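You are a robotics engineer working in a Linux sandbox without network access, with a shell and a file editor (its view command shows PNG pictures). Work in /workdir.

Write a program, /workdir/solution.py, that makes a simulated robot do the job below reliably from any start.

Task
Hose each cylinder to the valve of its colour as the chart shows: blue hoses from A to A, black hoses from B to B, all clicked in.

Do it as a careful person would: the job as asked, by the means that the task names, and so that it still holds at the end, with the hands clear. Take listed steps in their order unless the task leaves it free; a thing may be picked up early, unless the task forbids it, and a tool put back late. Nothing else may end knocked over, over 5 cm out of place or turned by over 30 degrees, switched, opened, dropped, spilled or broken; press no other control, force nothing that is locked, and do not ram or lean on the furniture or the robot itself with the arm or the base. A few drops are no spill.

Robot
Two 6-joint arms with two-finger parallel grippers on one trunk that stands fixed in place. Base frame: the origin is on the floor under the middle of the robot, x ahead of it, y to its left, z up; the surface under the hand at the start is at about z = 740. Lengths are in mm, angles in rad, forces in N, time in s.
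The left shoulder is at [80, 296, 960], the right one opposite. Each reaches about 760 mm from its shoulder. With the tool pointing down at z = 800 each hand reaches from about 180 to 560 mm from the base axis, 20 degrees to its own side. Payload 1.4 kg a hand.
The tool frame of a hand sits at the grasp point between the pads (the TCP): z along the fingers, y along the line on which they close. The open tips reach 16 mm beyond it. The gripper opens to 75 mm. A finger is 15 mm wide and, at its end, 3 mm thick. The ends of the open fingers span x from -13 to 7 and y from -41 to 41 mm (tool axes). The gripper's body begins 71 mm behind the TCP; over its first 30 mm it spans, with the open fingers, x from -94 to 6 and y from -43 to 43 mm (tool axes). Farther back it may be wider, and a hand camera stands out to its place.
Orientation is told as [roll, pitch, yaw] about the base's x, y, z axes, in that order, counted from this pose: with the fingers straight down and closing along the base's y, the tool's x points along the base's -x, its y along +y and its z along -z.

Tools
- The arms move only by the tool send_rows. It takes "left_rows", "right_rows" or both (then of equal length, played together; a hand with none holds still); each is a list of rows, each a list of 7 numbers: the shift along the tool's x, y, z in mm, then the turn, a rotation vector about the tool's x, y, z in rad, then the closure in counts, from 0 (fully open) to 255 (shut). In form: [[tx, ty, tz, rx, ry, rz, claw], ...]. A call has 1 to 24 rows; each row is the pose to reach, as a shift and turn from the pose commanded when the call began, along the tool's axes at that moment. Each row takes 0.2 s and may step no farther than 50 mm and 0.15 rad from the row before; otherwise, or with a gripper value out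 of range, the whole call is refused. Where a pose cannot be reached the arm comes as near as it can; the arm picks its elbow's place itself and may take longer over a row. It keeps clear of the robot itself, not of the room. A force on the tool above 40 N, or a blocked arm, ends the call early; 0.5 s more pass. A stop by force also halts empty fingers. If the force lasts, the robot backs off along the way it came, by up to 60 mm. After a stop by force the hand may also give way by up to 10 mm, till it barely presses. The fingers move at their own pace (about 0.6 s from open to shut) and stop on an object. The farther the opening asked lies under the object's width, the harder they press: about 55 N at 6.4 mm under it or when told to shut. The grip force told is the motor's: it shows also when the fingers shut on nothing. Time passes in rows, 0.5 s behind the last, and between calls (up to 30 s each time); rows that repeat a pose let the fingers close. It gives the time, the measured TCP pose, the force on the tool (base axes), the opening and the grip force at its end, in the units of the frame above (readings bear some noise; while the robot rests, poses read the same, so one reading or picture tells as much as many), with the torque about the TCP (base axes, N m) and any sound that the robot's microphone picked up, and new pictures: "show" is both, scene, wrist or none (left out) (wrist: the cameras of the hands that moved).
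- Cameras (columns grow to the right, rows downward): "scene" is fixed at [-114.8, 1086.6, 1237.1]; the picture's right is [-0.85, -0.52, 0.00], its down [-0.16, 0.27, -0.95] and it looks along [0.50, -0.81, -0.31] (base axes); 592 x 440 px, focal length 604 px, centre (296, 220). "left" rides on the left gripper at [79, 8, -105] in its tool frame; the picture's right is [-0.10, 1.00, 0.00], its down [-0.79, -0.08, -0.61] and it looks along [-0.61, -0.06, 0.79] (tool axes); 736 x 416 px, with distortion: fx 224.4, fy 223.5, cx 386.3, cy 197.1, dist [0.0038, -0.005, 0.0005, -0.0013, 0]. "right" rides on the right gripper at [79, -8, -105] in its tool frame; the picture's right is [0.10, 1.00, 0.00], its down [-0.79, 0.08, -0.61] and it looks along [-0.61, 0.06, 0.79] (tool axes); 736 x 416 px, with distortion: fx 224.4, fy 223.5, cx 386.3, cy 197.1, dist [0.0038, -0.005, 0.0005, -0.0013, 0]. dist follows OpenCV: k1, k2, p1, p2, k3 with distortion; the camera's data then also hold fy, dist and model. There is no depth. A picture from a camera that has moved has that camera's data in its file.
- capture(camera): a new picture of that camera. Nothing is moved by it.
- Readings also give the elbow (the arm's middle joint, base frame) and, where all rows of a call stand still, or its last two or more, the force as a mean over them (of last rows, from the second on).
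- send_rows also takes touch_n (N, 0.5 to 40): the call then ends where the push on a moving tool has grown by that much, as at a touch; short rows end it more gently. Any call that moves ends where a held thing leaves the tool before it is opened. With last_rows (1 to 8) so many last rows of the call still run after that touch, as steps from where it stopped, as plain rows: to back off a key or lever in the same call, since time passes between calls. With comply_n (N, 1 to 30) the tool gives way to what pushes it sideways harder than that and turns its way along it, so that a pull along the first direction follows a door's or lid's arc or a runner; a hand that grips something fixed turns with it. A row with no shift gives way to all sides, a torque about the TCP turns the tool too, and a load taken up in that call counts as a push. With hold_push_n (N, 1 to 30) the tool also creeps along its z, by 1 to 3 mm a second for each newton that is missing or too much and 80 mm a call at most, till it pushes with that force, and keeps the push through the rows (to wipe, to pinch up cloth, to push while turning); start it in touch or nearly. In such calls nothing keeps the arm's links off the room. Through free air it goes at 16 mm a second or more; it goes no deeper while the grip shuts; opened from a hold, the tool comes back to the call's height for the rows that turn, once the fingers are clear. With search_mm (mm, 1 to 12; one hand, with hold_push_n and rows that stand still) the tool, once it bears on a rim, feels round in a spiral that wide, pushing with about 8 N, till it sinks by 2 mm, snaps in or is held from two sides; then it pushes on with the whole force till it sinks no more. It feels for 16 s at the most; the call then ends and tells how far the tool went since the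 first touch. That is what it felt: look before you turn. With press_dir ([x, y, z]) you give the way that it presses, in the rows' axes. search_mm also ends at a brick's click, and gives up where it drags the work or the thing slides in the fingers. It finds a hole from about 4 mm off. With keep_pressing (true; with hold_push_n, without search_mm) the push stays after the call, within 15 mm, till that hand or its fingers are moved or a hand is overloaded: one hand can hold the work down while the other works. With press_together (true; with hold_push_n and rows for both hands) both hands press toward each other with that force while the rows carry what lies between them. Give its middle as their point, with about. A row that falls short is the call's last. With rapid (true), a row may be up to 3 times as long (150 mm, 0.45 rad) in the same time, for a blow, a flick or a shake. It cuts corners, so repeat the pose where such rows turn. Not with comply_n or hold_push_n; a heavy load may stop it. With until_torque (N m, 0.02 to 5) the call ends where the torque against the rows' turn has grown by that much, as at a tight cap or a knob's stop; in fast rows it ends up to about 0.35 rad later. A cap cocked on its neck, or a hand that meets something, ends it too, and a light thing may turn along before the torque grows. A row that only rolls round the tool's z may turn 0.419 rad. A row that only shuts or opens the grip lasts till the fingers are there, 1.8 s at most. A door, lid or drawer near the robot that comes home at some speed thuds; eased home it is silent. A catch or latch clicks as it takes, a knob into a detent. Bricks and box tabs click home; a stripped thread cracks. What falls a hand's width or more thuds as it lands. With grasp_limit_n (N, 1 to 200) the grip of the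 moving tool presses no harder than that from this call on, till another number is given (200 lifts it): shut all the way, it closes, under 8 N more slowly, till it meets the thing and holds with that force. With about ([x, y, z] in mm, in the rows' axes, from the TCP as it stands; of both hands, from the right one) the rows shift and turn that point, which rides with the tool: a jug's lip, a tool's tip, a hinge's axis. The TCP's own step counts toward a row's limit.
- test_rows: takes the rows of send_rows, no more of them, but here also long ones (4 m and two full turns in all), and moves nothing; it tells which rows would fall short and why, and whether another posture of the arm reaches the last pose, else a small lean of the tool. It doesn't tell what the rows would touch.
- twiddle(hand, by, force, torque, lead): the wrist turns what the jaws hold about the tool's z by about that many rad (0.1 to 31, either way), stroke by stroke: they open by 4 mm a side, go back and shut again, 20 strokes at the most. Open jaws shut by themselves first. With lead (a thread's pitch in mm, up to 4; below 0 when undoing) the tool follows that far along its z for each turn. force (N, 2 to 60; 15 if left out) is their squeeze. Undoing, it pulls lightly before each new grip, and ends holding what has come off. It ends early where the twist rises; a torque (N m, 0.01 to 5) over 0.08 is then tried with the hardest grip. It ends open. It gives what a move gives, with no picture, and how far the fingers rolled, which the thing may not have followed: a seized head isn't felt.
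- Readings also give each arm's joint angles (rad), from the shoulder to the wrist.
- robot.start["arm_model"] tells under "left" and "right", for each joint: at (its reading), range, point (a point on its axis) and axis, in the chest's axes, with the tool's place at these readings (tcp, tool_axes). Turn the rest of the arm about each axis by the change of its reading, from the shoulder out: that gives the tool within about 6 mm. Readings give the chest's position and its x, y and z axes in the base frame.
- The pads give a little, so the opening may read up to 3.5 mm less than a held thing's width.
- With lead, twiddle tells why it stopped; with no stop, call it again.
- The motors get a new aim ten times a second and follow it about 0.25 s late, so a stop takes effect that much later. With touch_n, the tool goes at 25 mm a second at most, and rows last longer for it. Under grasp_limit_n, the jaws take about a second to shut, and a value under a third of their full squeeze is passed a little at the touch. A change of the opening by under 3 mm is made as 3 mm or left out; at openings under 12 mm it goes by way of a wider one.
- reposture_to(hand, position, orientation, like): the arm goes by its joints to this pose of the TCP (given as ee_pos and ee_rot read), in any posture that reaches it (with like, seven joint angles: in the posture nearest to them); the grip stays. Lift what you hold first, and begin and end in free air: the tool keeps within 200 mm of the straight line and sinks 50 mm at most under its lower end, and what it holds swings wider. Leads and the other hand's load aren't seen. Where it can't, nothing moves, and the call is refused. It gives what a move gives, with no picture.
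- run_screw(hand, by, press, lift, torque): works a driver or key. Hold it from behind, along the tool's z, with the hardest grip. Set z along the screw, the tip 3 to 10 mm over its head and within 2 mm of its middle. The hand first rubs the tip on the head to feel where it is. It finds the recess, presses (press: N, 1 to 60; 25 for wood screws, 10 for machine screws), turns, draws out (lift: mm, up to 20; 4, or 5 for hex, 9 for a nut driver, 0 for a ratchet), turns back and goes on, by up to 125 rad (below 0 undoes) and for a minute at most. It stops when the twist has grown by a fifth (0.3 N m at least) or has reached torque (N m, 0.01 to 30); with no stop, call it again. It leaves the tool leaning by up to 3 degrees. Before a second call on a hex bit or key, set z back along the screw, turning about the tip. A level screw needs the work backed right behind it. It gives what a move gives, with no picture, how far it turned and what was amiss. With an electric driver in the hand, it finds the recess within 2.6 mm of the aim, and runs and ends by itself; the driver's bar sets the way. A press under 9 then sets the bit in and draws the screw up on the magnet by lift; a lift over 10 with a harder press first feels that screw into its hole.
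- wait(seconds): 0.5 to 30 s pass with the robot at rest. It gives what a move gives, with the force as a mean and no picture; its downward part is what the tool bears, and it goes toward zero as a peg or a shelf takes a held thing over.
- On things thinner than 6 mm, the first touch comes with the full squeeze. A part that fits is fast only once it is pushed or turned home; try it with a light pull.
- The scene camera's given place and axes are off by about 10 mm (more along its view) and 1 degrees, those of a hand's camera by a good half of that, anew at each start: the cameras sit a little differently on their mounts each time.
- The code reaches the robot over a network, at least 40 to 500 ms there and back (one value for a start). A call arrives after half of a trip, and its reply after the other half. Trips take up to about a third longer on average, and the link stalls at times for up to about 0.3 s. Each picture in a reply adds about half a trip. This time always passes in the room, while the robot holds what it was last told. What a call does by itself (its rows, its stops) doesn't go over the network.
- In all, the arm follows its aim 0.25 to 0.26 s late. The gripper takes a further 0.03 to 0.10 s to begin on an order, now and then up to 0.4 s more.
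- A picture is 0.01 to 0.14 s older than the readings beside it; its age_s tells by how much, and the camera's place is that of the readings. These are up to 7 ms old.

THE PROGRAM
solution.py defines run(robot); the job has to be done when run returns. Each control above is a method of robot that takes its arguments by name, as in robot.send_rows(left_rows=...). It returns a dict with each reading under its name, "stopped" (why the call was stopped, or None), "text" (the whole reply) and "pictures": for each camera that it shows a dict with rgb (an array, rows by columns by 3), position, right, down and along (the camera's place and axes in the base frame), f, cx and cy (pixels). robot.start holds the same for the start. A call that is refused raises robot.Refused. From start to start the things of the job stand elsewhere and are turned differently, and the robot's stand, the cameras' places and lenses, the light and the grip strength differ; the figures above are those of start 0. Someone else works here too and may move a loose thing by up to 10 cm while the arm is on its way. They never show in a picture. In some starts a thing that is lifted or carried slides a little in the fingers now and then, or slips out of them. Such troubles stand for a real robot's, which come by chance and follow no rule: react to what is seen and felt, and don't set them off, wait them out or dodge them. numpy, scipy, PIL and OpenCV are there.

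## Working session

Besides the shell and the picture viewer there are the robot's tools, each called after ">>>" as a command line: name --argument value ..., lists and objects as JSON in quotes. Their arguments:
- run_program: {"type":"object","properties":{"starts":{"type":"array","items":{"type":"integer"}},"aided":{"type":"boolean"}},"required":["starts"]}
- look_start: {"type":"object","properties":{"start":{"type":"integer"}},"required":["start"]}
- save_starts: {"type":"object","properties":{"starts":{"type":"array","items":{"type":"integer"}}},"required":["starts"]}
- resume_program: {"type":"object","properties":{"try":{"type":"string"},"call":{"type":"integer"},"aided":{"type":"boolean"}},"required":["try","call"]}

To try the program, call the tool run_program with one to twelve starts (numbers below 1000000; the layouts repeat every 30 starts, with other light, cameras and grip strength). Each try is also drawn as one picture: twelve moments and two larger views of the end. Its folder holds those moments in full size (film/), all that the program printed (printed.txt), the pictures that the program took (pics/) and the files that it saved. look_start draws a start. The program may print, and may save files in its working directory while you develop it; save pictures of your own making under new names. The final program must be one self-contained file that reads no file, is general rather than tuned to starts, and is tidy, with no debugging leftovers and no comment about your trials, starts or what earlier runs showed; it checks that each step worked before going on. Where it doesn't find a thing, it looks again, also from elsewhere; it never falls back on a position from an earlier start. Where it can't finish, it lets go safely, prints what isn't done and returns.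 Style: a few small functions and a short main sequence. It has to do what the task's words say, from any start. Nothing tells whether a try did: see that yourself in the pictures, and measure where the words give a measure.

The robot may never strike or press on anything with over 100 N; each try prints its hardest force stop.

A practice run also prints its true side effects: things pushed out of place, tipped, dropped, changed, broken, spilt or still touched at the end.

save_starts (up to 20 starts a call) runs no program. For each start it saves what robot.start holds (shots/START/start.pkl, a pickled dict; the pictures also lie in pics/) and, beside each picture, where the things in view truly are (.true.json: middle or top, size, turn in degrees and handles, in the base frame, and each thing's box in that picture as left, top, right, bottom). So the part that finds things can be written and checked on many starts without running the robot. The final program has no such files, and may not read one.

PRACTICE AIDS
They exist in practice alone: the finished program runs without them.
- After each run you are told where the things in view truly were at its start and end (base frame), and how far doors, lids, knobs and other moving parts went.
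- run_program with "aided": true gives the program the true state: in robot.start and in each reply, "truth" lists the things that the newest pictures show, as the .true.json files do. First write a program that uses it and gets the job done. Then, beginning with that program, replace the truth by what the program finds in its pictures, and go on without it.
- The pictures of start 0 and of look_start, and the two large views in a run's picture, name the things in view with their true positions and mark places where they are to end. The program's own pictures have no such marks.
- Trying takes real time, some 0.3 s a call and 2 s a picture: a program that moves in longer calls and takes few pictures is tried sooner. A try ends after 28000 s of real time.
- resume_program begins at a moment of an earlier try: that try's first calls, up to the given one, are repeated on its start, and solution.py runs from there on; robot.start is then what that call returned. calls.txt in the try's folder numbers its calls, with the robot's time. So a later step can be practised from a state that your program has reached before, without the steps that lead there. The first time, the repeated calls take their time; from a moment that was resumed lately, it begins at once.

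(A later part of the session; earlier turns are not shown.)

```bash
cd /workdir/dev; cat h_insert.py i_main.py x_help.py z_dev.py x_lim.py build.sh; cat ev.py n.sh
```

```text
# ---------------------------------------------------------------- plugging in

GRIPPER = np.array([[[-94, -43, -190], [6, 43, -58]], [[-45, -18, -58], [7, 18, 16]], [[6, -15, -135], [105, 15, -100]]])
BLOCKS = np.array([[x, 20, 16, 165] for x in (-56, 0, 56)])  # middles and half sizes of the rows on the plate
STRAIGHT_ELBOW = -1.02  # beyond this the arm neither yields nor feels well
# Where a plug may come down, counted from its port, so that the hand then pushes fitted hoses aside rather than down.
DESCENTS = np.array([[0, 0, 0], [-45, 0, 0], [-30, 30, 0], [-30, -30, 0], [0, 32, 0], [0, -32, 0]])


def at_port(port, yaw):
    return shift(PORTS[port]) @ turn(2, yaw)


def holding_at(grip, tilt, offset):
    """The tool's pose (port frame) that has the plug's tip at an offset, the plug tilted with its top forward."""
    T = aim([0, 0, 0], 0, grip.slant - tilt)
    return shift(offset - (T @ grip.plug)[..., :3, 3]) @ T


class Plugging:
    """An arm that brings its plug to a port; offsets count from the port, with x pointing away from the hand."""

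    def __init__(self, arm, plate, port, yaw, lean, *descent):
        self.arm, self.port, self.on_plate, self.descent = arm, port, at_port(port, yaw), np.array(descent)
        self.frame, self.tilt, self.upright = plate.T @ self.on_plate, arm.grip.slant - lean, 0.01
        self.lead, self.landed, self.clicked = np.zeros(6), 0.0, False

    @property
    def plug(self):
        return self.arm.tool @ self.arm.grip.plug

    @property
    def tip(self):
        return (inv(self.frame) @ self.plug)[:3, 3]

    @property
    def sunk(self):
        """How far the tip is below where it touched down."""
        return self.landed - self.plug[2, 3]

    def pose(self, tilt, offset):
        return self.frame @ holding_at(self.arm.grip, tilt, offset)

    def aims(self, tilt, offset, force=(0, 0, 0)):
        return self.arm.aims(self.pose(tilt, offset), self.arm.grip.plug, self.frame[:3, :3] @ force) + self.lead

    def play(self, aims):
        drive({self.arm: list(frames(self.arm.base, np.array(aims))[-1])}, pressing=True)
        text = self.arm.reply["text"]
        self.clicked = (self.clicked or "snap" in text) and not re.search(r"\bpop\b", text)

    def ease(self, goal, rows=3, shake=0):
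        """Goes to these aims, and shakes the joints there with so many strokes."""
        start = joints(self.arm.base, self.arm.command)
        rows = max(rows, int(norm(goal - start) / 0.06) + 1)
        self.play([*np.linspace(start, goal, rows + 1)[1:], *shaken(goal, shake)])

    def look(self):
        """Corrects where the port is taken to be, and the plug in the fingers."""
        view = self.arm.view()
        self.arm.grip.check(self.arm, view)
        T = self.on_plate @ inv(self.frame) @ view.T
        for reach in (8.0, 3.0):
            ports, pixels = trace_ports(view, T, reach, half_hidden=self.port)
            if len(ports):
                T = camera_from_ports(view, T, ports, pixels, 2, 0.015)
        self.frame = view.T @ inv(T) @ self.on_plate
        self.ports=ports; keep('hover', side=self.arm.side, frame=self.frame, T=view.T, plug=self.plug) #dbg

    def land(self, aside, press):
        """Sets the tilted nipple down beyond the hole; the joints get a lead against hoses that push the hand off."""
        over = np.array([11, aside, 7])
        log = [] #dbg
        for _ in range(4):
            self.ease(self.aims(self.tilt, over), 2, 2)
            self.look()
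            log.append(self.tip.round(1)) #dbg
            if norm(self.tip - over) < 4.5:
                break
            if not self.arm.reply["stopped"]:
                self.lead = np.clip(self.lead + 0.8 * (self.aims(self.tilt, over) - self.lead - self.arm.q), -0.08, 0.08)
        self.ease(self.aims(self.tilt, over * [1, 1, 0], -UP))
        self.ease(self.aims(self.tilt, over * [1, 1, 0], -press * UP), 2)
        self.look()
        self.landed = self.plug[2, 3]
        dbg('land', self.arm.side, *log, self.lead.round(2), self.arm.grip.quality, self.arm.width, len(self.ports), '' if self.port in self.ports else 'PORT NOT SEEN')

    def seat(self, aside, press):
        """Draws the nipple back over the port till it drops in, and rights it there; tells whether it sank."""
        self.land(aside, press)
        top, least, sideways, stalls = self.tip[2], 2 + press / 4, 0.0, 0
        pull, hole = least, np.clip(-2.4 * (top + 0.85), -5, 3)  # the landing's height tells the error along the line of sight
        log = ['hole %.1f' % hole, str(self.tip.round(1))] #dbg
        for _ in range(22):
            last = self.tip
            way = unit([-max(last[0] - hole, 3), 1.2 * (aside - last[1]), 0])
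            self.ease(self.aims(self.tilt, last + 1.5 * way, pull * way + [0, sideways, -press]), 1)
            self.look()
            left, moved = self.tip[0] - hole, (self.tip - last) @ way
            log.append('%.1f:%s%s' % (pull, self.tip.round(1), '' if self.port in self.ports else '?')) #dbg
            stalls = stalls + 1 if moved < 0.5 else 0
            pull += 0.5 * (moved < 1.5)
            sideways += 0.25 * np.clip(aside - self.tip[1], -2, 2) * (moved < 1.5)
            dipped = stalls and left < 4.5 and self.tip[2] < top - 0.7
            if dipped or stalls > 1 and left < 2.5 and pull > least + 1.2 or left < -7 or pull > 10:
                break
        if -7 < left < 5:
            self.ease(self.aims(self.tilt, self.tip - UP, pull / 2 * way - 9 * UP), 1)
            self.ease(self.aims(self.upright, self.tip - 2 * UP, -9 * UP), 5, 4)
        dbg('drag', self.arm.side, round(np.degrees(self.arm.grip.slant)), *log, 'press %.1f side %.1f upright %.1f' % (press, sideways, self.sunk))
        return self.sunk > 2.5 and norm(self.tip[:2] - [hole, 0]) < 7

    def find_hole(self):
        for aside, press in ((0, 6), (0, 8), (1.2, 7), (-1.2, 7), (0, 4)):
            if self.seat(aside, press):
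                return True
            self.lift()
        return False

    def pulse(self, tilt, peak):
        """Pushes the seated plug, as hard as the arm's aims have room for."""
        pushes = np.array([12, 16, 19, 22, peak - 1, peak, 20, 14, 8])
        aims = np.array([self.aims(tilt, self.tip - 2 * UP, -push * UP) for push in pushes])
        self.play(aims[(self.arm.room(self.arm.tool_at(aims)) > -2) | (pushes < 15)])
        self.peak = pushes[self.arm.room(self.arm.tool_at(aims)) > -2].max(initial=0) #dbg

    def snap(self):
        """Pushes till it clicks; the plug latches only when quite upright, so the tilt follows the way that it sinks."""
        depths, step = {}, 0
        while len(depths) < 7 and not self.clicked and (len(depths) < 2 or max(depths.values()) > 4):
            tilt = self.upright + 0.055 * step
            if depths:
                self.ease(self.aims(tilt, self.tip - UP, -8 * UP), 2, 2)
            tip = self.tip #dbg
            self.pulse(tilt, min(25 + len(depths), 28))
            depths[step] = self.sunk
            dbg('pulse', self.arm.side, round(np.degrees(tilt), 1), self.peak, tip.round(1), self.tip.round(1), 'sunk %.1f' % self.sunk, self.clicked)
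            low, high = min(depths), max(depths)
            step = low - 1 if low > -3 and (depths[low] > depths[high] - 0.2 or high > 3) else high + 1
        self.upright = np.clip(self.upright + 0.03 * max(depths, key=depths.get, default=0), -0.05, 0.09)
        return self.clicked

    def push_home(self):
        """Tells whether the seated plug clicked in; between the rounds it is lifted out and seated anew."""
        for k in range(3):
            if k:
                self.lift()
            if (k == 0 or self.find_hole()) and self.snap():
                self.unload()
                break
        return self.clicked

    def unload(self):
        self.ease(self.aims(self.arm.grip.slant - np.arccos(-self.arm.tool[2, 2]), self.tip + 3 * UP))

    def lift(self):
        self.unload()
        for pull in range(6, 22, 2):
            if self.clicked:
                self.play([self.aims(self.upright, self.tip, pull * UP)])
        self.ease(self.aims(0.1, self.tip * [1, 1, 0] + 16 * UP), 3, 2)


def bending(poses, points, sinking):
    """How sharply a hose has to give way to the gripper in each row of poses, whichever way it does so best."""
    c = apply(inv(poses), points)[..., None, :]
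    low, high = c - GRIPPER[:, 0] + 4, GRIPPER[:, 1] + 4 - c
    hit = row, step, point, _ = np.nonzero((np.minimum(low, high) > 0).all(-1))
    T, harms = poses[row, step], np.zeros((5, len(poses)))
    ahead = unit(T[:, :3, 2] * [1, 1, 0])
    trapped = sinking & (((points[point] - T[:, :3, 3]) * ahead).sum(-1) < 10)
    for harm, angle in zip(harms, np.radians([-90, -45, 0, 45, 90])):
        way = np.einsum("ni,nij->nj", apply(turn(2, angle), ahead), T[:, :3, :3])
        escape = (np.where(way > 0, high[hit], low[hit]) / (abs(way) + 1e-6)).min(-1)
        ease = np.where(trapped, 1 + np.cos(angle), 1 - np.cos(angle) / 2)
        np.maximum.at(harm, row, escape * ease * (100 / points[point, 2]) ** 1.5)
    return harms.min(0)


def stances(arm, plate, port, other_port, hoses):
    """Yaws, leans and descents for a hand at a port, and what speaks against each: alone, and with each hose in place."""
    swerve, lean, k = choices(np.radians(np.arange(-40, 111, 5)), np.radians([38, 42, 46]), range(len(DESCENTS)))
    yaw, tilt, descent = arm.sign * (swerve - np.pi / 2), TAKE_SLANT - lean, DESCENTS[k]
    grip = Grip(inv(grasp(np.eye(4), TAKE_SLANT, TAKE_DEPTH)), 0)
    ways = [holding_at(grip, 0 * tilt, [0, 0, -10]), holding_at(grip, tilt, [12, 0, 0])]
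    ways += [holding_at(grip, tilt * (170 - z) / 156, descent + z * UP) for z in range(14, 171, 26)]
    poses = at_port(port, yaw)[:, None] @ np.stack(ways, 1)
    other = plate.T @ at_port(other_port, arm.sign * np.pi / 2) @ ways[1][0]
    room = arm.room(plate.T @ poses, plate.solid[2:], other)
    pushing = arm.room(arm.tool_at(arm.aims(plate.T @ poses[:, 0], grip.plug, -22 * UP)), (), other)
    camera = apply(poses[:, 0], [[90, 0, -116]])
    over_block = (abs(camera[..., :2] - BLOCKS[:, :2]) < BLOCKS[:, 2:] + 16).all(-1).any(-1)
    stretched = STRAIGHT_ELBOW - arm.joints_for(plate.T @ poses[:, :3])[..., 2].min(1)
    tight = np.maximum([20 - room[:, :3].min(1), 1 - room.min(1) / 5, 4 * (2 - pushing), 70 * stretched], 0)
    alone = 3000 * over_block + 2 * (tight ** 2).sum(0) + 60 * swerve ** 2 + 100 * ((tilt.max() - tilt) / 0.07) ** 3 + norm(descent)
    return np.c_[yaw, lean, descent], alone, {
        hose: bending(poses[:, :2], arch(hose), False) ** 2
        + np.mean([bending(poses[:, 2:], arch(hose, sway), True) ** 2 for sway in (-35, 0, 35)], 0) for hose in hoses}


def plan(plate, hoses):
    """Orders the hoses, each with a stance for both hands, so that the hands keep clear of those plugged before."""
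    ends = {port: stances(arm, plate, port, other, hoses) for hose in hoses for arm, port, other in zip(plate.arms, hose, hose[::-1])}

    def best(port, before):
        stance, alone, with_hose = ends[port]
        cost = alone + sum(with_hose[hose] for hose in before)
        return cost.min(), *stance[cost.argmin()]

    def steps(order):
        return np.array([[best(port, order[:k]) for port in hose] for k, hose in enumerate(order)])
    order = min(permutations(hoses), key=lambda order: (steps(order)[..., 0] ** 2).sum())
    dbg('plan', *['%d,%d '%h+'/'.join('%d@%d%s%s'%(c,round(np.degrees(y)),'*'*int(t>0.7),'[%d,%d]'%(u,v) if u or v else '') for c,y,t,u,v,_ in x)+' |' for h,x in zip(order,steps(order))])
    return list(zip(order, steps(order)[..., 1:]))


def raised(T, z):
    return shift(max(0, z - T[2, 3]) * UP) @ T


def withdraw(arm, plate):
    """Takes a hand up out of the hoses; where one holds it back, it tips forward till that hose slides off."""
    if arm.doubts:
        arm.recall()
    edge, lean = arm.tool @ shift(-94, 0, -85), np.arccos(-arm.tool[2, 2])
    back = -unit(edge[:3, 2] * [1, 1, 0])
    for pitch, away, aside in ((0.2, 5, 0), (lean / 2, 30, 0), (lean, 45, 0), *((lean + 0.4, 45, y) for y in (0, 50, -50))):
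        low = shift(away * back + (6 + away / 2) * UP) @ edge @ turn(1, pitch) @ shift(94, aside, 85)
        arm.creep(low)
        if arm.creep(arm.near(raised(low, plate.place[2] + 180), plate.solid)):
            return
        dbg('withdraw', arm.side, '%d/%d' % (np.degrees(pitch), aside))
        arm.other.view(); arm.view() #dbg
    raise Mishap("the " + arm.side + " hand is caught in a hose")


def failing_end(ends):
    """Seats both plugs and then pushes both home; tells the end at which that fails, if any."""
    try:
        return next((end for step in (Plugging.find_hole, Plugging.push_home) for end in ends if not step(end)), None)
    except Mishap:
        dbg('MISHAP a plug slipped out')
        return min(ends, key=lambda end: bool(end.arm.grip))


def carry(arms, poses, step=25):
    drive({arm: arm.line(T, step=step, angle=0.08) for arm, T in zip(arms, poses)})


def plug_in(plate, hose, stances):
    """Brings both held plugs to their ports and clicks them in; failing that, one hand has the hose in front again."""
    ends = [Plugging(arm, plate, port, *stance) for arm, port, stance in zip(plate.arms, hose, stances)]
    height = 170 if plate.hoses else 50
    front = [shift(0, end.arm.sign * 15, 0) @ raised(end.arm.tool, plate.place[2] + height + 20) for end in ends]
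    carry(plate.arms, front)
    carry(plate.arms, [end.pose(0, end.descent + height * UP) for end in ends])
    keep('top', st=state(plate)) #dbg
    for arm in plate.arms:
        arm.grip.check(arm, arm.view())
    dbg('top', *[a.grip.quality for a in plate.arms])
    carry(plate.arms, [end.pose(end.tilt, end.descent + [5, 0, 16]) for end in ends], 20)
    keep('over', st=state(plate)) #dbg
    failed = failing_end(sorted(ends, key=lambda end: end.arm.grip.plug[2, 3]))
    if not failed:
        plate.hoses.append(hose)
    for end in ends:
        if failed and end.arm.grip:
            end.lift()
        else:
            end.arm.grip = None
            end.arm.open(28)
    keep('open', st=state(plate)) #dbg
    for arm in sorted(plate.arms[::1 if PORT_IS_A[hose[0]] else -1], key=lambda arm: bool(arm.grip)):
        withdraw(arm, plate)
    if failed:
        carry(plate.arms, [raised(T, plate.place[2] + 210) for T in front])
        let_go(failed.arm)
        raise Mishap("a plug did not go into its port")


# ---------------------------------------------------------------- the job

def attempt(step, *arguments):
    """Runs a step that may fail; tells the mishap, if there was one."""
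    try:
        step(*arguments)
    except Mishap as mishap:
        pass  # print
        dbg('MISHAP', mishap)
        return mishap
    return None


def rise(arm, plate):
    """Lifts a hand clear of the hoses; it keeps a plug that it holds well, and nothing else."""
    if not arm.grip and arm.claw > 200:
        arm.open(25)
    z = plate.place[2] + (250 if arm.grip and arm.tool[0, 3] > plate.place[0] - 80 else 170)
    if arm.tool[2, 3] < z - 30:
        arm.move(arm.near(raised(arm.tool, z), plate.solid, 0), step=25)


def regrip(holder, plate, colour, misses):
    """Gets the free plug into the other hand; where that keeps failing, the hose is laid down to be picked anew."""
    park(holder.other, plate)
    if misses > 3:
        return put_down(holder, plate)
    take(holder.other, plate, colour, stand(holder, plate))


def connect(plate, hose, stances):
    """Fits one hose, going on from whatever the hands hold after a mishap."""
    colour, tried, misses, searches = colour_of(hose), [], 0, 0
    for _ in range(30):
        holders = [arm for arm in plate.arms if arm.grip]
        misses = misses + 1 if len(holders) == 1 else 0
        keep('step', st=state(plate)); dbg('STEP', hose, colour, [a.side for a in holders]) #dbg
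        if len(holders) == 2:
            mishap = attempt(plug_in, plate, hose, stances)
        elif holders:
            mishap = attempt(regrip, holders[0], plate, colour, misses)
        else:
            mishap = attempt(fetch, plate, colour, tried)
        for arm in plate.arms if mishap else ():
            attempt(rise, arm, plate)
        searches += isinstance(mishap, NoHose)
        if hose in plate.hoses or searches > 1:
            return
        if robot_time() > TLIMIT: raise TimeoutError #dbg
    for arm in plate.arms:
        if arm.grip and (arm.other.grip or attempt(put_down, arm, plate)):
            attempt(let_go, arm)


def colour_of(hose):
    return "blue" if PORT_IS_A[hose[0]] else "black"


def open_ports(plate):
    """The ports that a last look from both sides shows empty."""
    empty = set()
    for arm in plate.arms:
        attempt(park, arm.other, plate)
        T = aim(apply(plate.T, [0, arm.sign * 150, 200]), -arm.sign * np.pi / 2, 0.2)
        attempt(lambda: arm.travel(arm.near(T, plate.boxes), plate.boxes))
        view = arm.view()
        empty.update(trace_ports(view, inv(plate.T) @ view.T, 6.0)[0])
    return empty


def run(robot):
    try:
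        plate = learn_plate(make_arms(robot))
        steps = plan(plate, plate.wanted())
    except Mishap as mishap:
        print("Not done: no hose is fitted, as", mishap)
        return
    keep('cal', st=state(plate)); dbg('plate', plate.place, plate.rms, len(plate.sightings)) #dbg
    finish(plate, steps)


def finish(plate, steps):
    for hose, stances in steps:
        connect(plate, hose, stances)
        dbg('DONE', hose, hose in plate.hoses)
    empty = open_ports(plate)
    dbg('NOTE empty', *empty)
    for arm in plate.arms:
        attempt(park, arm, plate)
    for hose, _ in steps:
        if hose not in plate.hoses or empty.intersection(hose):
            print("Not done: the", colour_of(hose), "hose of the", ("near", "middle", "far")[hose[0] // 4], "valve")


def state(plate):
    return dict(place=plate.place.copy(),err=[a.error.copy() for a in plate.arms],mount=[a.mount for a in plate.arms],q=[a.q for a in plate.arms],w=[a.width for a in plate.arms],cmd=[a.command for a in plate.arms],
      grip=[a.grip and dict(plug=a.grip.plug.copy(),bend=a.grip.bend) for a in plate.arms],hoses=list(plate.hoses),chart=plate.chart,colours=np.nanmedian(plate.colours,0))
def things(robot,name): return [t for t in robot.truth or [] if t['name']==name]
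def tell(robot,col):
    if robot.truth: dbg('   T',*[(np.array(t['centre'],int).tolist(),t.get('tilt')) for t in robot.truth if t['name']==col+' hose plug' and t['centre'][2]>748])
def look(plate,arm,col,tag=''):
    keep('look',st=state(plate),side=arm.side,what=tag); v=arm.view(); dbg('look',tag,arm.side,arm.tool[:3,3].round(1),arm.width); tell(arm.robot,col); return v
TLIMIT=1e9
def robot_time(): return REC[0].t


import pickle, time, traceback
np.set_printoptions(precision=3, suppress=True, linewidth=220)
LOG=[]; NOTES=[]; REC=[None]
def dbg(*a):
    r=REC[0]
    NOTES.append(('[%d %.0fs] '%(r.n,r.t) if r else '')+' '.join(str(round(x,2)) if isinstance(x,float) else str(x) for x in a))
def keep(tag,**k): LOG.append(dict(tag=tag,n=REC[0].n if REC[0] else 0,**k))
class Rec:
    def __init__(s,robot):
        s.r=robot; s.n=0; s.t=0; s.start=dict(robot.start); s.Refused=robot.Refused; s.truth=s.start.get('truth')
        s.start.setdefault('arm_model',MODEL)
        LOG.append(s.slim(s.start,'start',{}))
    def slim(s,r,name,kw):
        d={k:v for k,v in r.items()}; d['call']=name; d['n']=s.n; d['kw']=kw
        if 'pictures' in d: d['pictures']={c:{**p,'rgb':cv2.imencode('.png',p['rgb'])[1]} for c,p in d['pictures'].items()}
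        return d
    def __getattr__(s,name):
        def f(**kw):
            r=getattr(s.r,name)(**kw); s.n+=1; s.t=r.get('t',s.t)
            if r.get('truth'): s.truth=r['truth']
            LOG.append(s.slim(r,name,kw))
            extra=[l for l in r['text'].split('\n') if not l.startswith(('left_','right_','chest','t:','stops so far','left joints','right joints'))]
            if extra and name!='capture': dbg('  >>',' | '.join(extra)[:300])
            return r
        return f
_run=run
def run(robot):
    REC[0]=Rec(robot); t0=time.process_time()
    try: _run(REC[0])
    except Exception: NOTES.append(traceback.format_exc()); print(traceback.format_exc().strip().split('\n')[-1][:80])
    finally:
        NOTES.append('cpu %.0f'%(time.process_time()-t0))
        pickle.dump(LOG,open('log.pkl','wb')); open('notes.txt','w').write('\n'.join(NOTES)+'\n')
TLIMIT=1700
#!/bin/sh
cd /workdir/dev; cat "$@" model.py z_dev.py > ../solution.py; python3 -m py_compile ../solution.py; date
# ev.py RUN [starts] : compact event codes
import glob,re,sys
M={'missed the lying':'!pick','not where it had':'!gone','not seen standing':'!stand','missed the free':'!take','did not go into':'!port','found within reach':'!none','missed the hose':'!pinch','caught in a hose':'!CAUGHT','slipped out':'!slip','was stopped':'!STOP','no room':'!room','free plug is out':'!reach','refused':'!REFUSED'}
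for d in sorted(glob.glob('/workdir/runs/%s_*'%sys.argv[1])):
    if len(sys.argv)>2 and d.split('start')[1] not in sys.argv[2:]: continue
    o=[]; hose=None
    for l in open(d+'/notes.txt'):
        m=re.match(r'\[(\d+) (\d+)s\] (.*)',l)
        if not m:
            if 'Error' in l and 'Timeout' not in l: o.append(l.strip()[:80])
            continue
        n,t,b=m.groups(); w=b.split()
        if w[0]=='STEP':
            h=re.search(r'\(.*?\)',b).group().replace(' ','')
            if h!=hose: o.append('\n   %s@%s'%(h,n)); hose=h
        elif w[0]=='pick': o.append('P')
        elif w[0]=='pinch': o.append('D')
        elif w[0]=='take': o.append('T')
        elif w[0]=='drag': o.append(w[1][0]+('+' if float(w[-1])>2.3 else '-'))
        elif w[0]=='pulse': o.append(w[1][0].upper()+('*' if w[-1]=='True' else '.'))
        elif w[0]=='held': o.append('H'+w[1][0])
        elif w[0]=='withdraw': o.append('w'+w[2])
        elif w[0]=='MISHAP': o.append(next((v for k,v in M.items() if k in b),b[7:30])+'@'+n)
        elif w[0]=='DONE': o.append('=OK' if w[-1]=='True' else '=FAIL')
        elif w[0]=='NOTE': o.append('<'+' '.join(w[1:])+'>')
        elif w[0]=='>>':
            if 'pop' in b: o.append('POP@'+n)
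            if 'thud' in b: o.append('thud')
    r=[]
    for x in o:
        if r and r[-1][0]==x: r[-1][1]+=1
        else: r.append([x,1])
    print(d.split('start')[1],t+'s',' '.join(x+(str(c) if c>1 else '') for x,c in r).replace('P T l+ r+ L* R* =OK','ok').replace('P T r+ l+ R* L* =OK','ok').replace('ok \n  ','ok'))
#!/bin/bash
# n.sh RUN_startS [from to] : compact notes
grep -v '  plug \[\|   T \|colours\|plan \|STEP\|heard' /workdir/runs/$1/notes.txt | awk -v a=${2:-0} -v b=${3:-99999} '{n=substr($1,2)+0} n>=a && n<=b' | sed -E 's/ +/ /g; s/\[ /[/g; s/\.\]/]/g; s/\. / /g' | awk '/ drag /{n=split($0,p,"]"); s=p[1] "]" p[2] "]"; if(n>5) s=s " .." (n-5) ".."; for(i=(n>5?n-2:3);i<n;i++) s=s p[i] "]"; print s p[n]; next} {print}' | cut -c1-${W:-170}
```

```bash
cd /workdir/dev; python3 ev.py 053; cat t25.py; cat restore.py; cat e_res.py; cat view.py; cat t42.py; nproc; free -g
```

```text
113 1338s 
   (9,7)@43 ok (8,6)@159 D2 ok (5,3)@326 ok (0,10)@446 D2 ok (1,11)@605 D P T l+ r+ L.4 L* R* =OK 
   (4,2)@766 D P T r+ l+ R.2 R* L* =OK <empty>
120 1494s 
   (9,7)@43 ok (8,6)@164 ok (5,3)@280 D ok (0,10)@417 D ok (1,11)@555 D ok (4,2)@698 D P T r+ r-2 r+ r- !port@978 T r+ l- l+ R.5 R* L* =OK <empty>
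121 1456s 
   (9,7)@46 ok (8,6)@163 P T r+ l+ R* L.3 L* =OK 
   (5,3)@286 ok (4,2)@413 D P T r+ l+ R. R* L* =OK 
   (0,10)@551 P T r+ l+ R.4 R* L* =OK 
   (1,11)@677 D2 P T l- l+ l- l+ r+ L.2 L* R* =OK <empty>
123 2054s 
   (9,7)@46 ok (8,6)@155 D2 ok (5,3)@312 ok (0,10)@436 D ok (1,11)@568 D P T l-5 !port@782 T l+ r+ L.7 l+ L.7 l-3 l+ L.2 !port@1003 T l+ l- l+ r+ L.2 l-10 !port@1351
124 1747s 
   (9,7)@45 ok (8,6)@153 ok (5,3)@263 ok (0,10)@374 ok (1,11)@491 D !pinch@508 D P T l+ r+ L. L* R* =OK 
   (4,2)@645 P T r+ r- r+ r- r+ Hr w11/0 Hr2 w23/0 Hr2 w47/0 Hr2 w70/0 Hr2 w70/50 Hr2 w70/-50 !CAUGHT@905 r+ l+ R.7 r-4 r+ r-2 r+2 r- Hr w11/0 !port@1147
127 1727s 
   (9,7)@40 ok (8,6)@158 ok (5,3)@274 D P T !take@335 !reach@353 !reach@370 D P !reach@431 !reach@448 !reach@465 D2 ok (4,2)@649 P T r- r+ l+ R. R* L* =OK 
   (0,10)@823 D ok (1,11)@977 D
130 1260s 
   (9,7)@40 ok (8,6)@154 D P T r+ l+ R.4 R* L* =OK 
   (5,3)@286 ok (4,2)@412 P T r+ l+ R.4 R* L* Hr w11/0 =OK 
   (0,10)@544 D !pinch@561 D ok (1,11)@704 D2 P T l+ r+ L.4 L* R* =OK <empty>
133 1260s 
   (9,7)@45 ok (8,6)@146 ok (5,3)@258 ok (0,10)@380 P T r+ l+ R* L* Hr w11/0 Hr2 w27/0 Hr2 w55/0 Hr =OK 
   (1,11)@517 D P !reach@567 T l+ r+ L.2 L* R* =OK 
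   (4,2)@681 D ok <empty>
136 1834s 
   (9,7)@43 D2 P T !take@132 T !take@157 T !take@181 P T !take@230 T !take@258 T !take@284 D !pinch@309 D !pinch@328 D2 P T !take@419 !stand@432 !stand@445 D ok (8,6)@592 D2 P T !take@674 T !take@702 T !take@729 P T r- r+ r- r+ l+ R.3 R* L* =OK 
   (5,3)@941 D
137 1668s 
   (9,7)@43 P T l+ l-4 !port@220 !reach@231 !reach@244 !reach@257 P T l+ r+ L.2 L* R* =OK 
   (8,6)@375 P T r+ l+ R* L* Hr w11/0 Hr w28/0 =OK 
   (5,3)@504 D ok (0,10)@643 ok (1,11)@767 D ok (4,2)@913 D !pinch@930 D ok <empty>
71 1691s 
   (9,7)@40 P T !slip@78 !stand@98 !stand@112 !stand@125 D ok (8,6)@280 P !pick@295 P !slip@327 P T !take@376 !reach@389 !reach@402 !STOP@408 D P !reach@469 !reach@482 !reach@495 D thud D !pinch@539 D P !stand@587 !reach@600 !reach@613 D2 P !reach@692 !reach@705 !reach@718 =FAIL 
   (5,3)@726 D P T !take@782 !reach@795 T !take@815 D !pinch@840 D !pinch@857 D
92 1305s 
   (9,7)@41 ok (8,6)@151 ok (5,3)@265 D2 ok (4,2)@425 P T r+ l+ R. R* L* Hr w11/0 Hr w30/0 POP@557 =OK 
   (0,10)@564 D2 ok (1,11)@720 D P T l+ r+ L.4 L* R* =OK <empty 3>
from view import *
import os
if os.path.exists("/workdir/v/m.png"): os.remove("/workdir/v/m.png")
ims=[]
for a in sys.argv[2:]:
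    s,ns=a.split(':')
    S={r['n']:(c,p,r) for c,p,r in shots(sys.argv[1]+'_start'+s)}
    for n in map(int,ns.split(',')):
        n=max(k for k in S if k<=n); c,p,r=S[n]; im=bgr(p); cv2.putText(im,'%s:%d %s'%(s,n,c),(5,15),0,0.5,(0,255,255),1); ims.append(im)
        print(s,n,[(np.array(t['centre'],int).tolist(),t.get('tilt')) for t in r.get('truth',[]) if 'plug' in t['name'] and (abs(t['centre'][1])<150 or t['centre'][2]>750)])
mont(ims,'/workdir/v/m.png',2)
# usage: restore.py RUN CALL  -> x_state.py with the last state kept up to that call
from view import *
d,n=sys.argv[1],int(sys.argv[2]); L=load(d)
rec=[r for r in L if 'st' in r and r['n']<=n][-1]; st=rec['st']
G={}; exec(open('a_geom.py').read(),G)
for r in L:
    if r.get('call')=='send_rows' and rec['n']<r['n']<=n:
        for i,s in enumerate(('left','right')):
            if s+'_rows' in r['kw']: st['cmd'][i]=st['cmd'][i]@G['twist'](r['kw'][s+'_rows'][-1])
def lit(v):
    if isinstance(v,np.ndarray): return 'np.array(%r)'%v.tolist()
    if isinstance(v,(list,tuple)): return '['+','.join(map(lit,v))+']'
    if isinstance(v,dict): return '{'+','.join('%r:%s'%(k,lit(x)) for k,x in v.items())+'}'
    if isinstance(v,np.generic): return repr(v.item())
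    return repr(v)
claw={}
for r in L:
    if r.get('call')=='send_rows' and r['n']<=n:
        for s in('left','right'):
            if s+'_rows' in r['kw']: claw[s]=r['kw'][s+'_rows'][-1][6]
open('x_state.py','w').write('ST=%s\nCLAW=%r\n'%(lit(st),claw)+'''
def restore(robot):
    robot.start=dict(robot.wait(seconds=0.5),arm_model=MODEL); robot.start['pictures']={s:robot.capture(camera=s)['pictures'][s] for s in('left','right')}
    arms=make_arms(robot); plate=Plate(arms); plate.place=ST['place']
    for a,e,m in zip(arms,ST['err'],ST['mount']):
        a.error=e; a.mount=m; a.claw=CLAW[a.side]
    plate.chart=ST.get('chart',plate.chart)
    plate.colours=[ST['colours']]; plate.rms=0
    for a,c in zip(arms,ST.get('cmd',[])): a.command=c
    for a,g in zip(arms,ST.get('grip',[])): a.grip=g and Grip(g['plug'],g['bend'])
    plate.hoses=[tuple(h) for h in ST['hoses']]
    return plate
''')


def run(robot):
    plate = restore(robot)
    finish(plate, [s for s in plan(plate, plate.wanted()) if s[0] not in plate.hoses])
import pickle, cv2, numpy as np, sys, glob
sys.path.insert(0,'/workdir')
from mont import mont
np.set_printoptions(precision=3, suppress=True, linewidth=220)
def load(d):
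    L=pickle.load(open(f'/workdir/runs/{d}/log.pkl','rb'))
    for r in L:
        for p in r.get('pictures',{}).values():
            if p['rgb'].ndim!=3: p['rgb']=cv2.imdecode(p['rgb'],1)
    return L
def shots(d):
    out=[]
    for r in load(d):
        for c,p in r.get('pictures',{}).items():
            out.append((c,p,r))
    return out
def bgr(p): return np.ascontiguousarray(p['rgb'][:,:,::-1])
def dbg(*a): print(*a)
def keep(*a,**k): pass
class Rb: pass
def offline_arms(G,L,st):
    rb=Rb(); rb.start=dict(L[0]); rb.start['pictures']={s:dict(right=[1,0,0],down=[0,1,0],along=[0,0,1],position=[0,0,0]) for s in('left','right')}
    arms=[G['Arm'](rb,s) for s in('left','right')]
    for a,e,m,q in zip(arms,st['err'],st['mount'],st['q']): a.error=e; a.mount=m; a.q=q
    arms[0].other,arms[1].other=arms[1],arms[0]
    return arms
def crop(rgb,c,w,h,k=2):
    M=np.array([[k,0,-k*(c[0]-w/2)],[0,k,-k*(c[1]-h/2)]],float)
    return cv2.warpAffine(np.ascontiguousarray(np.uint8(np.clip(rgb,0,255))[...,::-1]),M,(int(w*k),int(h*k)),flags=cv2.INTER_CUBIC)
# offline: survey logic on the saved survey pictures of a run
from view import *
import time
G={'dbg':dbg,'keep':keep}
for f in 'a_geom b_kin c_arm d_plate e_plugs f_fetch'.split(): exec(open(f+'.py').read(),G)
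globals().update(G)
def setup(d):
    L=load(d); st=[r for r in L if r.get('tag')=='cal'][0]['st']; arms=offline_arms(G,L,st)
    plate=Plate(arms); plate.place=st['place']; return L,arms,plate
def view_at(L,arms,n):
    r=[r for r in L if r['n']==n and r.get('pictures')][0]; side=list(r['pictures'])[0]
    last=[x for x in L if x['n']<n and x.get('call') in('send_rows','wait')][-1]
    for a in arms: a.note(last)
    arm=arms[side=='right']; return arm,View(r['pictures'][side],arm.tool@arm.eye())
if __name__=='__main__':
    L,arms,plate=setup(sys.argv[1]); col=sys.argv[2]; looks=[]; hoses=[]; ims=[]
    for n in map(int,sys.argv[3].split(',')):
        arm,v=view_at(L,arms,n); lk=Look(v,col,arm.tool[:3,3]+[100,0,0],280); looks.append(lk); m=np.dstack([lk.tube,0*lk.tube,lk.bare]); im=np.ascontiguousarray(np.uint8(v.rgb)[...,::-1]); ims.append(im); len(sys.argv)>4 and ims.append(np.uint8(m*255))
        for p in lk.plugs:
            h=Lying(lk,p)
            print(n,h.plug[:3,3].round(),round(np.degrees(heading_of(h.plug))),'clutter %.0f seen %.2f alone %.2f turn %.0f'%(h.clutter,h.seen.mean(),h.alone.mean(),np.degrees(h.headings[-1]-h.headings[0])),h.whole,'room %.0f'%pick_room(arm,plate,h.plug))
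            if h.whole: hoses.append(h)
            if 1:
                for q,a in zip(v.project(h.points),h.alone): cv2.circle(im,tuple(np.int32(q)),1,(255,255,0) if not h.whole else (0,255,255) if a else (0,0,255),-1)
    for h in sorted(hoses,key=lambda h:h.cost)[:1]:
        t=time.time(); P=plan_drag(arm,plate,looks,h,[]); pl=free_places(arm,plate,looks,h.bend)[0]
        print('drag',h.plug[:3,3].round(),P and [p[:3,3].round() for p in [P[0],P[1][1],P[1][-1]]],pl[:3,3],np.degrees(heading_of(pl)),time.time()-t)
        if P:
            M=P[1][-1]@inv(P[0])
            for v,im in zip([l.view for l in looks],ims):
                for q in v.project(apply(M,h.points)): cv2.circle(im,tuple(np.int32(q)),1,(255,0,255),-1)
                cv2.circle(im,tuple(np.int32(v.project(apply(P[0],[0,0,13])))),6,(255,0,255),1)
    mont(ims,'/workdir/v/m.png',2)
2
               total        used        free      shared  buff/cache   available
Mem:               3           0           3           0           0           3
Swap:              0           0           0
```

```bash
cd /workdir/dev; W=220 ./n.sh 053_start127 286 480; grep -h plate /workdir/runs/053_start*/notes.txt | grep -v MISHAP; W=220 ./n.sh 053_start136 90 290
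```

```text
[291 471s] pinch right [472 -471 756] [-0.6 0.4 0.1] 4.6 [-1 0.2 -0.1] to [346 -472 766]
[311 511s] pick right [281 -292 747] clutter 0 0 miss [-0.8 0.7 -3.9] 13.6 [-0.8 1.3 -0.1]
[321 545s] >> left hand out of reach, approached as far as the arm can: row 8 (row 8: the arm would meet the robot's body; short by 3.0 mm and 0.052 rad)
[323 547s] >> left hand out of reach, approached as far as the arm can: row 1 (row 1: the arm would meet the robot's body; short by 10.0 mm and 0.035 rad)
[323 547s] recall left [-0 0 0 0 0 0]
[324 548s] >> left hand out of reach, approached as far as the arm can: row 1 (row 1: the arm would meet the robot's body; short by 3.0 mm and 0.105 rad)
[325 548s] standing [(0.86, [215.0, -4.0, 741.0]), (0.72, [203.0, 18.0, 741.0]), (0.72, [195.0, -28.0, 741.0])]
[325 548s] lifted 1.14
[327 553s] recall left [-0.255 1.157 0.293 -0.057 -0.171 -0.001]
[330 560s] >> left hand out of reach, approached as far as the arm can: row 5 (row 5: the arm would meet the robot's body; short by 8.0 mm and 0.0 rad)
[331 561s] >> left hand out of reach, approached as far as the arm can: row 1 (row 1: the arm would meet the robot's body; short by 10.0 mm and 0.017 rad)
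[332 562s] >> left hand out of reach, approached as far as the arm can: row 1 (row 1: the arm would meet the robot's body; short by 10.0 mm and 0.017 rad)
[333 564s] take left [205.6 -4.5 739.9] axis [0.194 0.189 -0.963] miss [2.37 1.96 -8.47 -0.01 -0 0 ] 10.7
[335 567s] MISHAP the fingers missed the free plug
[338 574s] recall left [0.775 -1.335 1.729 0.641 0.153 -0.303]
[345 593s] recall left [0.558 -0.51 1.739 0.281 0.087 -0.079]
[348 601s] recall left [0.345 -0.249 0.474 0.058 0.322 0.005]
[349 604s] >> left hand out of reach, approached as far as the arm can: row 8 (row 8: the arm would meet the robot's body; short by 3.0 mm and 0.052 rad)
[351 606s] >> left hand out of reach, approached as far as the arm can: row 1 (row 1: the arm would meet the robot's body; short by 10.0 mm and 0.035 rad)
[351 606s] recall left [-0 0 0 -0 0 -0]
[352 606s] >> left hand out of reach, approached as far as the arm can: row 1 (row 1: the arm would meet the robot's body; short by 3.0 mm and 0.105 rad)
[353 606s] standing [(0.81, [210.0, -13.0, 741.0]), (0.75, [199.0, 26.0, 741.0]), (0.67, [190.0, 4.0, 741.0])]
[353 606s] lifted 1.5
[353 606s] MISHAP the free plug is out of reach
[356 614s] recall left [0.053 -1.106 0.308 -0.029 0.001 0.272]
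[362 631s] recall left [1.449 -0.398 0.11 0.167 0.144 -0.079]
[365 639s] recall left [1.803 -0.34 0.638 -0.039 0.378 0.06 ]
[366 642s] >> left hand out of reach, approached as far as the arm can: row 8 (row 8: the arm would meet the robot's body; short by 3.0 mm and 0.052 rad)
[368 643s] >> left hand out of reach, approached as far as the arm can: row 1 (row 1: the arm would meet the robot's body; short by 9.0 mm and 0.035 rad)
[368 643s] recall left [0 0 0 0 -0 -0]
[369 644s] >> left hand out of reach, approached as far as the arm can: row 1 (row 1: the arm would meet the robot's body; short by 3.0 mm and 0.122 rad)
[370 644s] standing [(0.85, [215.0, -6.0, 741.0]), (0.77, [216.0, 18.0, 741.0]), (0.7, [214.0, -38.0, 741.0])]
[370 644s] lifted 4.32
[370 644s] MISHAP the free plug is out of reach
[373 652s] recall left [0.479 -0.47 -1.114 -0.033 -0 -0.109]
[396 706s] pinch right [241 -53 756] [-0.8 0 0.5] 4.1 [-1 -0.8 0 ] to [330 -432 766]
[415 751s] pick right [207 -318 747] clutter 0 10 miss [-1.8 0.8 -2.9] 13.6 [-1 -0.8 1.6]
[423 778s] recall left [-0.516 0.035 -0.223 -0.058 -0.256 0.032]
[426 786s] recall left [-0.805 -0.31 0.42 0.04 -0.077 -0.056]
[427 789s] >> left hand out of reach, approached as far as the arm can: row 9 (row 9: the arm would meet the robot's body; short by 6.0 mm and 0.14 rad)
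[429 791s] >> left hand out of reach, approached as far as the arm can: row 1 (row 1: the arm would meet the robot's body; short by 10.0 mm and 0.035 rad)
[429 791s] recall left [-0 0 0 -0 0 0]
[430 792s] >> left hand out of reach, approached as far as the arm can: row 1 (row 1: the arm would meet the robot's body; short by 4.0 mm and 0.122 rad)
[431 792s] standing [(0.9, [222.0, -11.0, 741.0]), (0.76, [216.0, 11.0, 741.0]), (0.69, [202.0, -33.0, 741.0])]
[431 792s] lifted 3.62
[431 792s] MISHAP the free plug is out of reach
[434 800s] recall left [0.571 -1.018 -0.668 -0.006 -0.17 0.164]
[440 816s] recall left [-0.231 0.833 -0.626 -0.062 -0.141 -0.081]
[443 824s] recall left [0.67 -0.314 0.474 0.159 -0.018 -0.218]
[444 827s] >> left hand out of reach, approached as far as the arm can: row 8 (row 8: the arm would meet the robot's body; short by 3.0 mm and 0.07 rad)
[446 828s] >> left hand out of reach, approached as far as the arm can: row 1 (row 1: the arm would meet the robot's body; short by 10.0 mm and 0.035 rad)
[446 828s] recall left [0 0 0 0 0 0]
[447 829s] >> left hand out of reach, approached as far as the arm can: row 1 (row 1: the arm would meet the robot's body; short by 4.0 mm and 0.122 rad)
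[448 829s] standing [(0.89, [222.0, -11.0, 741.0]), (0.73, [218.0, 11.0, 741.0]), (0.72, [223.0, -34.0, 741.0])]
[448 829s] lifted 5.69
[448 829s] MISHAP the free plug is out of reach
[451 837s] recall left [0.419 -0.849 0.06 -0.262 -0.114 -0.109]
[457 853s] recall left [0.519 -0.05 0.043 0.05 -0.14 -0.137]
[460 862s] recall left [0.134 0.078 0.336 0.075 -0.021 0.054]
[461 864s] >> left hand out of reach, approached as far as the arm can: row 9 (row 9: the arm would meet the robot's body; short by 8.0 mm and 0.157 rad)
[463 866s] >> left hand out of reach, approached as far as the arm can: row 1 (row 1: the arm would meet the robot's body; short by 10.0 mm and 0.035 rad)
[463 866s] recall left [0 0 0 -0 0 0]
[464 867s] >> left hand out of reach, approached as far as the arm can: row 1 (row 1: the arm would meet the robot's body; short by 3.0 mm and 0.122 rad)
[465 867s] standing [(0.9, [224.0, -11.0, 741.0]), (0.75, [220.0, 16.0, 741.0])]
[465 867s] lifted 5.21
[465 867s] MISHAP the free plug is out of reach
[468 875s] recall left [0.6 -0.116 -1.03 0.03 -0.114 -0.272]
[43 76s] plate [485.067 -72.641 778.11    0.   ] 0.98 19
[43 72s] plate [495.029  27.984 778.099   0.008] 0.87 16
[46 88s] plate [450.136 -34.075 777.332  -0.028] 1.05 19
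[46 87s] plate [456.745 -13.115 777.601   0.026] 0.94 20
    finish(plate, steps)
    connect(plate, hose, stances)
[45 87s] plate [495.163  16.76  778.079  -0.026] 1.14 19
    finish(plate, steps)
    connect(plate, hose, stances)
[40 81s] plate [403.784 -13.964 777.319   0.033] 1.15 18
    finish(plate, steps)
    connect(plate, hose, stances)
[40 73s] plate [398.448 -25.595 777.853  -0.009] 0.76 18
[45 82s] plate [492.267  18.354 777.888  -0.023] 0.97 20
[43 86s] plate [412.909  68.923 777.649  -0.013] 0.98 19
    finish(plate, steps)
    connect(plate, hose, stances)
[43 83s] plate [489.53   29.446 778.352   0.01 ] 1.0 19
[40 74s] plate [386.948 -12.74  778.222   0.03 ] 1.1 16
    finish(plate, steps)
    connect(plate, hose, stances)
[41 74s] plate [397.337 -19.614 777.94    0.016] 0.88 18
[107 218s] pick right [368 -288 747] clutter 2 0 miss [0.4 0 -2.2] 13.6 [0.1 -0.2 -0.4]
[120 253s] standing [(0.88, [230.0, -3.0, 741.0]), (0.7, [208.0, -38.0, 741.0])]
[120 253s] lifted 1.38
[122 258s] >> left hand out of reach, approached as far as the arm can: row 7 (row 7: the arm would meet the robot's body; short by 4.0 mm and 0.052 rad)
[123 260s] >> left hand out of reach, approached as far as the arm can: row 1 (row 1: the arm would meet the robot's body; short by 4.0 mm and 0.052 rad)
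[124 260s] >> left hand out of reach, approached as far as the arm can: row 1 (row 1: the arm would meet the robot's body; short by 4.0 mm and 0.052 rad)
[125 261s] >> left hand out of reach, approached as far as the arm can: row 1 (row 1: the arm would meet the robot's body; short by 4.0 mm and 0.052 rad)
[126 262s] >> left hand out of reach, approached as far as the arm can: row 1 (row 1: the arm would meet the robot's body; short by 3.0 mm and 0.052 rad)
[127 263s] >> left hand out of reach, approached as far as the arm can: row 1 (row 1: the arm would meet the robot's body; short by 6.0 mm and 0.0 rad)
[128 264s] >> left hand out of reach, approached as far as the arm can: row 1 (row 1: the arm would meet the robot's body; short by 39.0 mm and 0.052 rad)
[129 265s] >> left hand out of reach, approached as far as the arm can: row 1 (row 1: the arm would meet the robot's body; short by 40.0 mm and 0.052 rad)
[130 267s] take left [224.4 -10.9 740.8] axis [0.148 0.188 -0.971] miss [14.5 1.48 -37 0.01 0.05 -0.02] 0.0
[132 270s] MISHAP the fingers missed the free plug
[135 277s] recall left [1.652 -4.896 -0.187 0.11 -0.023 0.129]
[141 294s] recall left [-0.836 -1.064 0.787 0.239 -0.142 0.022]
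[144 302s] recall left [0.513 0.854 0.602 -0.027 0.144 0.018]
[148 308s] standing [(0.84, [222.0, -1.0, 741.0]), (0.7, [221.0, -36.0, 741.0])]
[148 308s] lifted -0.14
[152 315s] >> left hand out of reach, approached as far as the arm can: row 2 (row 2: the arm would meet the robot's body; short by 9.0 mm and 0.0 rad)
[153 316s] >> left hand out of reach, approached as far as the arm can: row 1 (row 1: the arm would meet the robot's body; short by 33.0 mm and 0.0 rad)
[154 317s] >> left hand out of reach, approached as far as the arm can: row 1 (row 1: the arm would meet the robot's body; short by 34.0 mm and 0.0 rad)
[155 319s] take left [219.5 -10.4 741 ] axis [0.14 0.188 -0.972] miss [14.15 -0.33 -28.97 0 -0 0 ] 0.0
[157 322s] MISHAP the fingers missed the free plug
[160 329s] recall left [-0.152 1.318 1.545 -0.095 -0.051 -0.049]
[166 346s] recall left [-2.268 -1.029 -1.322 0.064 -0.029 0.081]
[169 354s] recall left [-1.154 -0.657 0.869 -0.013 0.032 0.077]
[173 359s] standing [(0.82, [224.0, -3.0, 741.0]), (0.69, [232.0, -25.0, 741.0])]
[173 359s] lifted -0.49
[176 366s] >> left hand out of reach, approached as far as the arm can: row 1 (row 1: the arm would meet the robot's body; short by 5.0 mm and 0.0 rad)
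[177 367s] >> left hand out of reach, approached as far as the arm can: row 1 (row 1: the arm would meet the robot's body; short by 37.0 mm and 0.017 rad)
[178 368s] >> left hand out of reach, approached as far as the arm can: row 1 (row 1: the arm would meet the robot's body; short by 37.0 mm and 0.017 rad)
[179 369s] take left [219.2 -10 740.5] axis [0.125 0.186 -0.975] miss [15.35 0 -33.28 0 0 -0 ] 0.0
[181 373s] MISHAP the fingers missed the free plug
[184 379s] recall left [1.286 1.025 1.207 -0.053 -0.375 0.198]
[204 424s] pick right [286 -214 747] clutter 0 0 miss [-0 -1.2 -2.4] 13.8 [-0.4 -0.7 0.2]
[211 447s] recall left [0.918 -0.054 -0.269 0.23 0.141 0.141]
[214 455s] recall left [2.421 -0.402 1.405 0.189 0.305 -0.265]
[218 461s] standing [(0.81, [214.0, -9.0, 741.0]), (0.71, [215.0, -38.0, 741.0]), (0.69, [222.0, 12.0, 741.0])]
[218 461s] lifted -0.38
[221 467s] >> left hand out of reach, approached as far as the arm can: row 1 (row 1: the arm would meet the robot's body; short by 8.0 mm and 0.017 rad)
[222 468s] >> left hand out of reach, approached as far as the arm can: row 1 (row 1: the arm would meet the robot's body; short by 5.0 mm and 0.017 rad)
[223 469s] >> left hand out of reach, approached as far as the arm can: row 1 (row 1: the arm would meet the robot's body; short by 6.0 mm and 0.017 rad)
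[224 470s] >> left hand out of reach, approached as far as the arm can: row 1 (row 1: the arm would meet the robot's body; short by 6.0 mm and 0.017 rad)
[225 471s] >> left hand out of reach, approached as far as the arm can: row 1 (row 1: the arm would meet the robot's body; short by 9.0 mm and 0.0 rad)
[226 472s] >> left hand out of reach, approached as far as the arm can: row 1 (row 1: the arm would meet the robot's body; short by 38.0 mm and 0.017 rad)
[227 473s] >> left hand out of reach, approached as far as the arm can: row 1 (row 1: the arm would meet the robot's body; short by 39.0 mm and 0.017 rad)
[228 475s] take left [208 -9 740.3] axis [0.046 0.188 -0.981] miss [11.33 4.19 -35.31 -0.01 -0 0 ] 0.0
[230 478s] MISHAP the fingers missed the free plug
[233 485s] recall left [5.551 -2.517 -1.581 0.777 0.175 -0.075]
[239 502s] recall left [0.3 -0.789 -0.028 0.084 -0.023 -0.203]
[242 510s] recall left [2.38 -2.125 0.651 0.23 0.083 -0.091]
[246 516s] standing [(0.84, [220.0, -11.0, 741.0]), (0.75, [217.0, 12.0, 741.0]), (0.67, [217.0, -44.0, 741.0])]
[246 516s] lifted 1.74
[249 522s] >> left hand out of reach, approached as far as the arm can: row 1 (row 1: the arm would meet the robot's body; short by 5.0 mm and 0.017 rad)
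[250 523s] >> left hand out of reach, approached as far as the arm can: row 1 (row 1: the arm would meet the robot's body; short by 6.0 mm and 0.017 rad)
[251 524s] >> left hand out of reach, approached as far as the arm can: row 1 (row 1: the arm would meet the robot's body; short by 6.0 mm and 0.017 rad)
[252 525s] >> left hand out of reach, approached as far as the arm can: row 1 (row 1: the arm would meet the robot's body; short by 7.0 mm and 0.017 rad)
[253 526s] >> left hand out of reach, approached as far as the arm can: row 1 (row 1: the arm would meet the robot's body; short by 8.0 mm and 0.0 rad)
[254 527s] >> left hand out of reach, approached as far as the arm can: row 1 (row 1: the arm would meet the robot's body; short by 36.0 mm and 0.017 rad)
[255 528s] >> left hand out of reach, approached as far as the arm can: row 1 (row 1: the arm would meet the robot's body; short by 37.0 mm and 0.017 rad)
[256 529s] take left [216.4 -11 740 ] axis [0.119 0.187 -0.975] miss [10.91 2.36 -35.6 -0 0.01 -0 ] 0.0
[258 533s] MISHAP the fingers missed the free plug
[261 540s] recall left [3.917 -4.531 3.187 0.228 -0 -0 ]
[267 557s] recall left [-0.964 -0.696 -1.823 0.056 -0.031 0.195]
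[270 565s] recall left [1.652 1.99 -0.241 -0.152 0.013 -0.475]
[274 570s] standing [(0.85, [222.0, -7.0, 741.0]), (0.72, [212.0, -35.0, 741.0]), (0.71, [217.0, 18.0, 741.0])]
[274 570s] lifted 1.48
[279 579s] >> left hand out of reach, approached as far as the arm can: row 2 (row 2: the arm would meet the robot's body; short by 5.0 mm and 0.0 rad)
[280 580s] >> left hand out of reach, approached as far as the arm can: row 1 (row 1: the arm would meet the robot's body; short by 28.0 mm and 0.0 rad)
[281 581s] >> left hand out of reach, approached as far as the arm can: row 1 (row 1: the arm would meet the robot's body; short by 28.0 mm and 0.0 rad)
[282 583s] take left [218.9 -8.5 740.3] axis [0.131 0.188 -0.973] miss [10.9 -1.09 -26.01 0 -0 0 ] 0.0
[284 586s] MISHAP the fingers missed the free plug
[287 593s] recall left [0.243 1.192 1.881 -0.209 0.119 -0.027]
```

```bash
cd /workdir/dev; python3 t25.py 053 127:326,330,350,428 136:122,126
```

```text
127 325 [([401, -44, 788], 5), ([456, 94, 787], 2), ([554, 148, 746], 90), ([456, 42, 788], 4), ([400, -139, 788], 3), ([267, -45, 792], 1), ([201, -14, 758], 13)]
127 325 [([401, -44, 788], 5), ([456, 94, 787], 2), ([554, 148, 746], 90), ([456, 42, 788], 4), ([400, -139, 788], 3), ([267, -45, 792], 1), ([201, -14, 758], 13)]
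127 350 [([401, -44, 788], 5), ([456, 94, 787], 2), ([554, 148, 746], 90), ([456, 42, 788], 4), ([400, -139, 788], 3), ([266, -44, 793], 1), ([196, -13, 758], 16)]
127 428 [([401, -44, 788], 5), ([456, 94, 787], 2), ([554, 148, 746], 90), ([456, 42, 788], 4), ([400, -139, 788], 3), ([267, -45, 795], 1), ([210, -15, 757], 24)]
136 120 [([267, -32, 793], 1), ([211, -9, 758], 15)]
136 120 [([267, -32, 793], 1), ([211, -9, 758], 15)]
```

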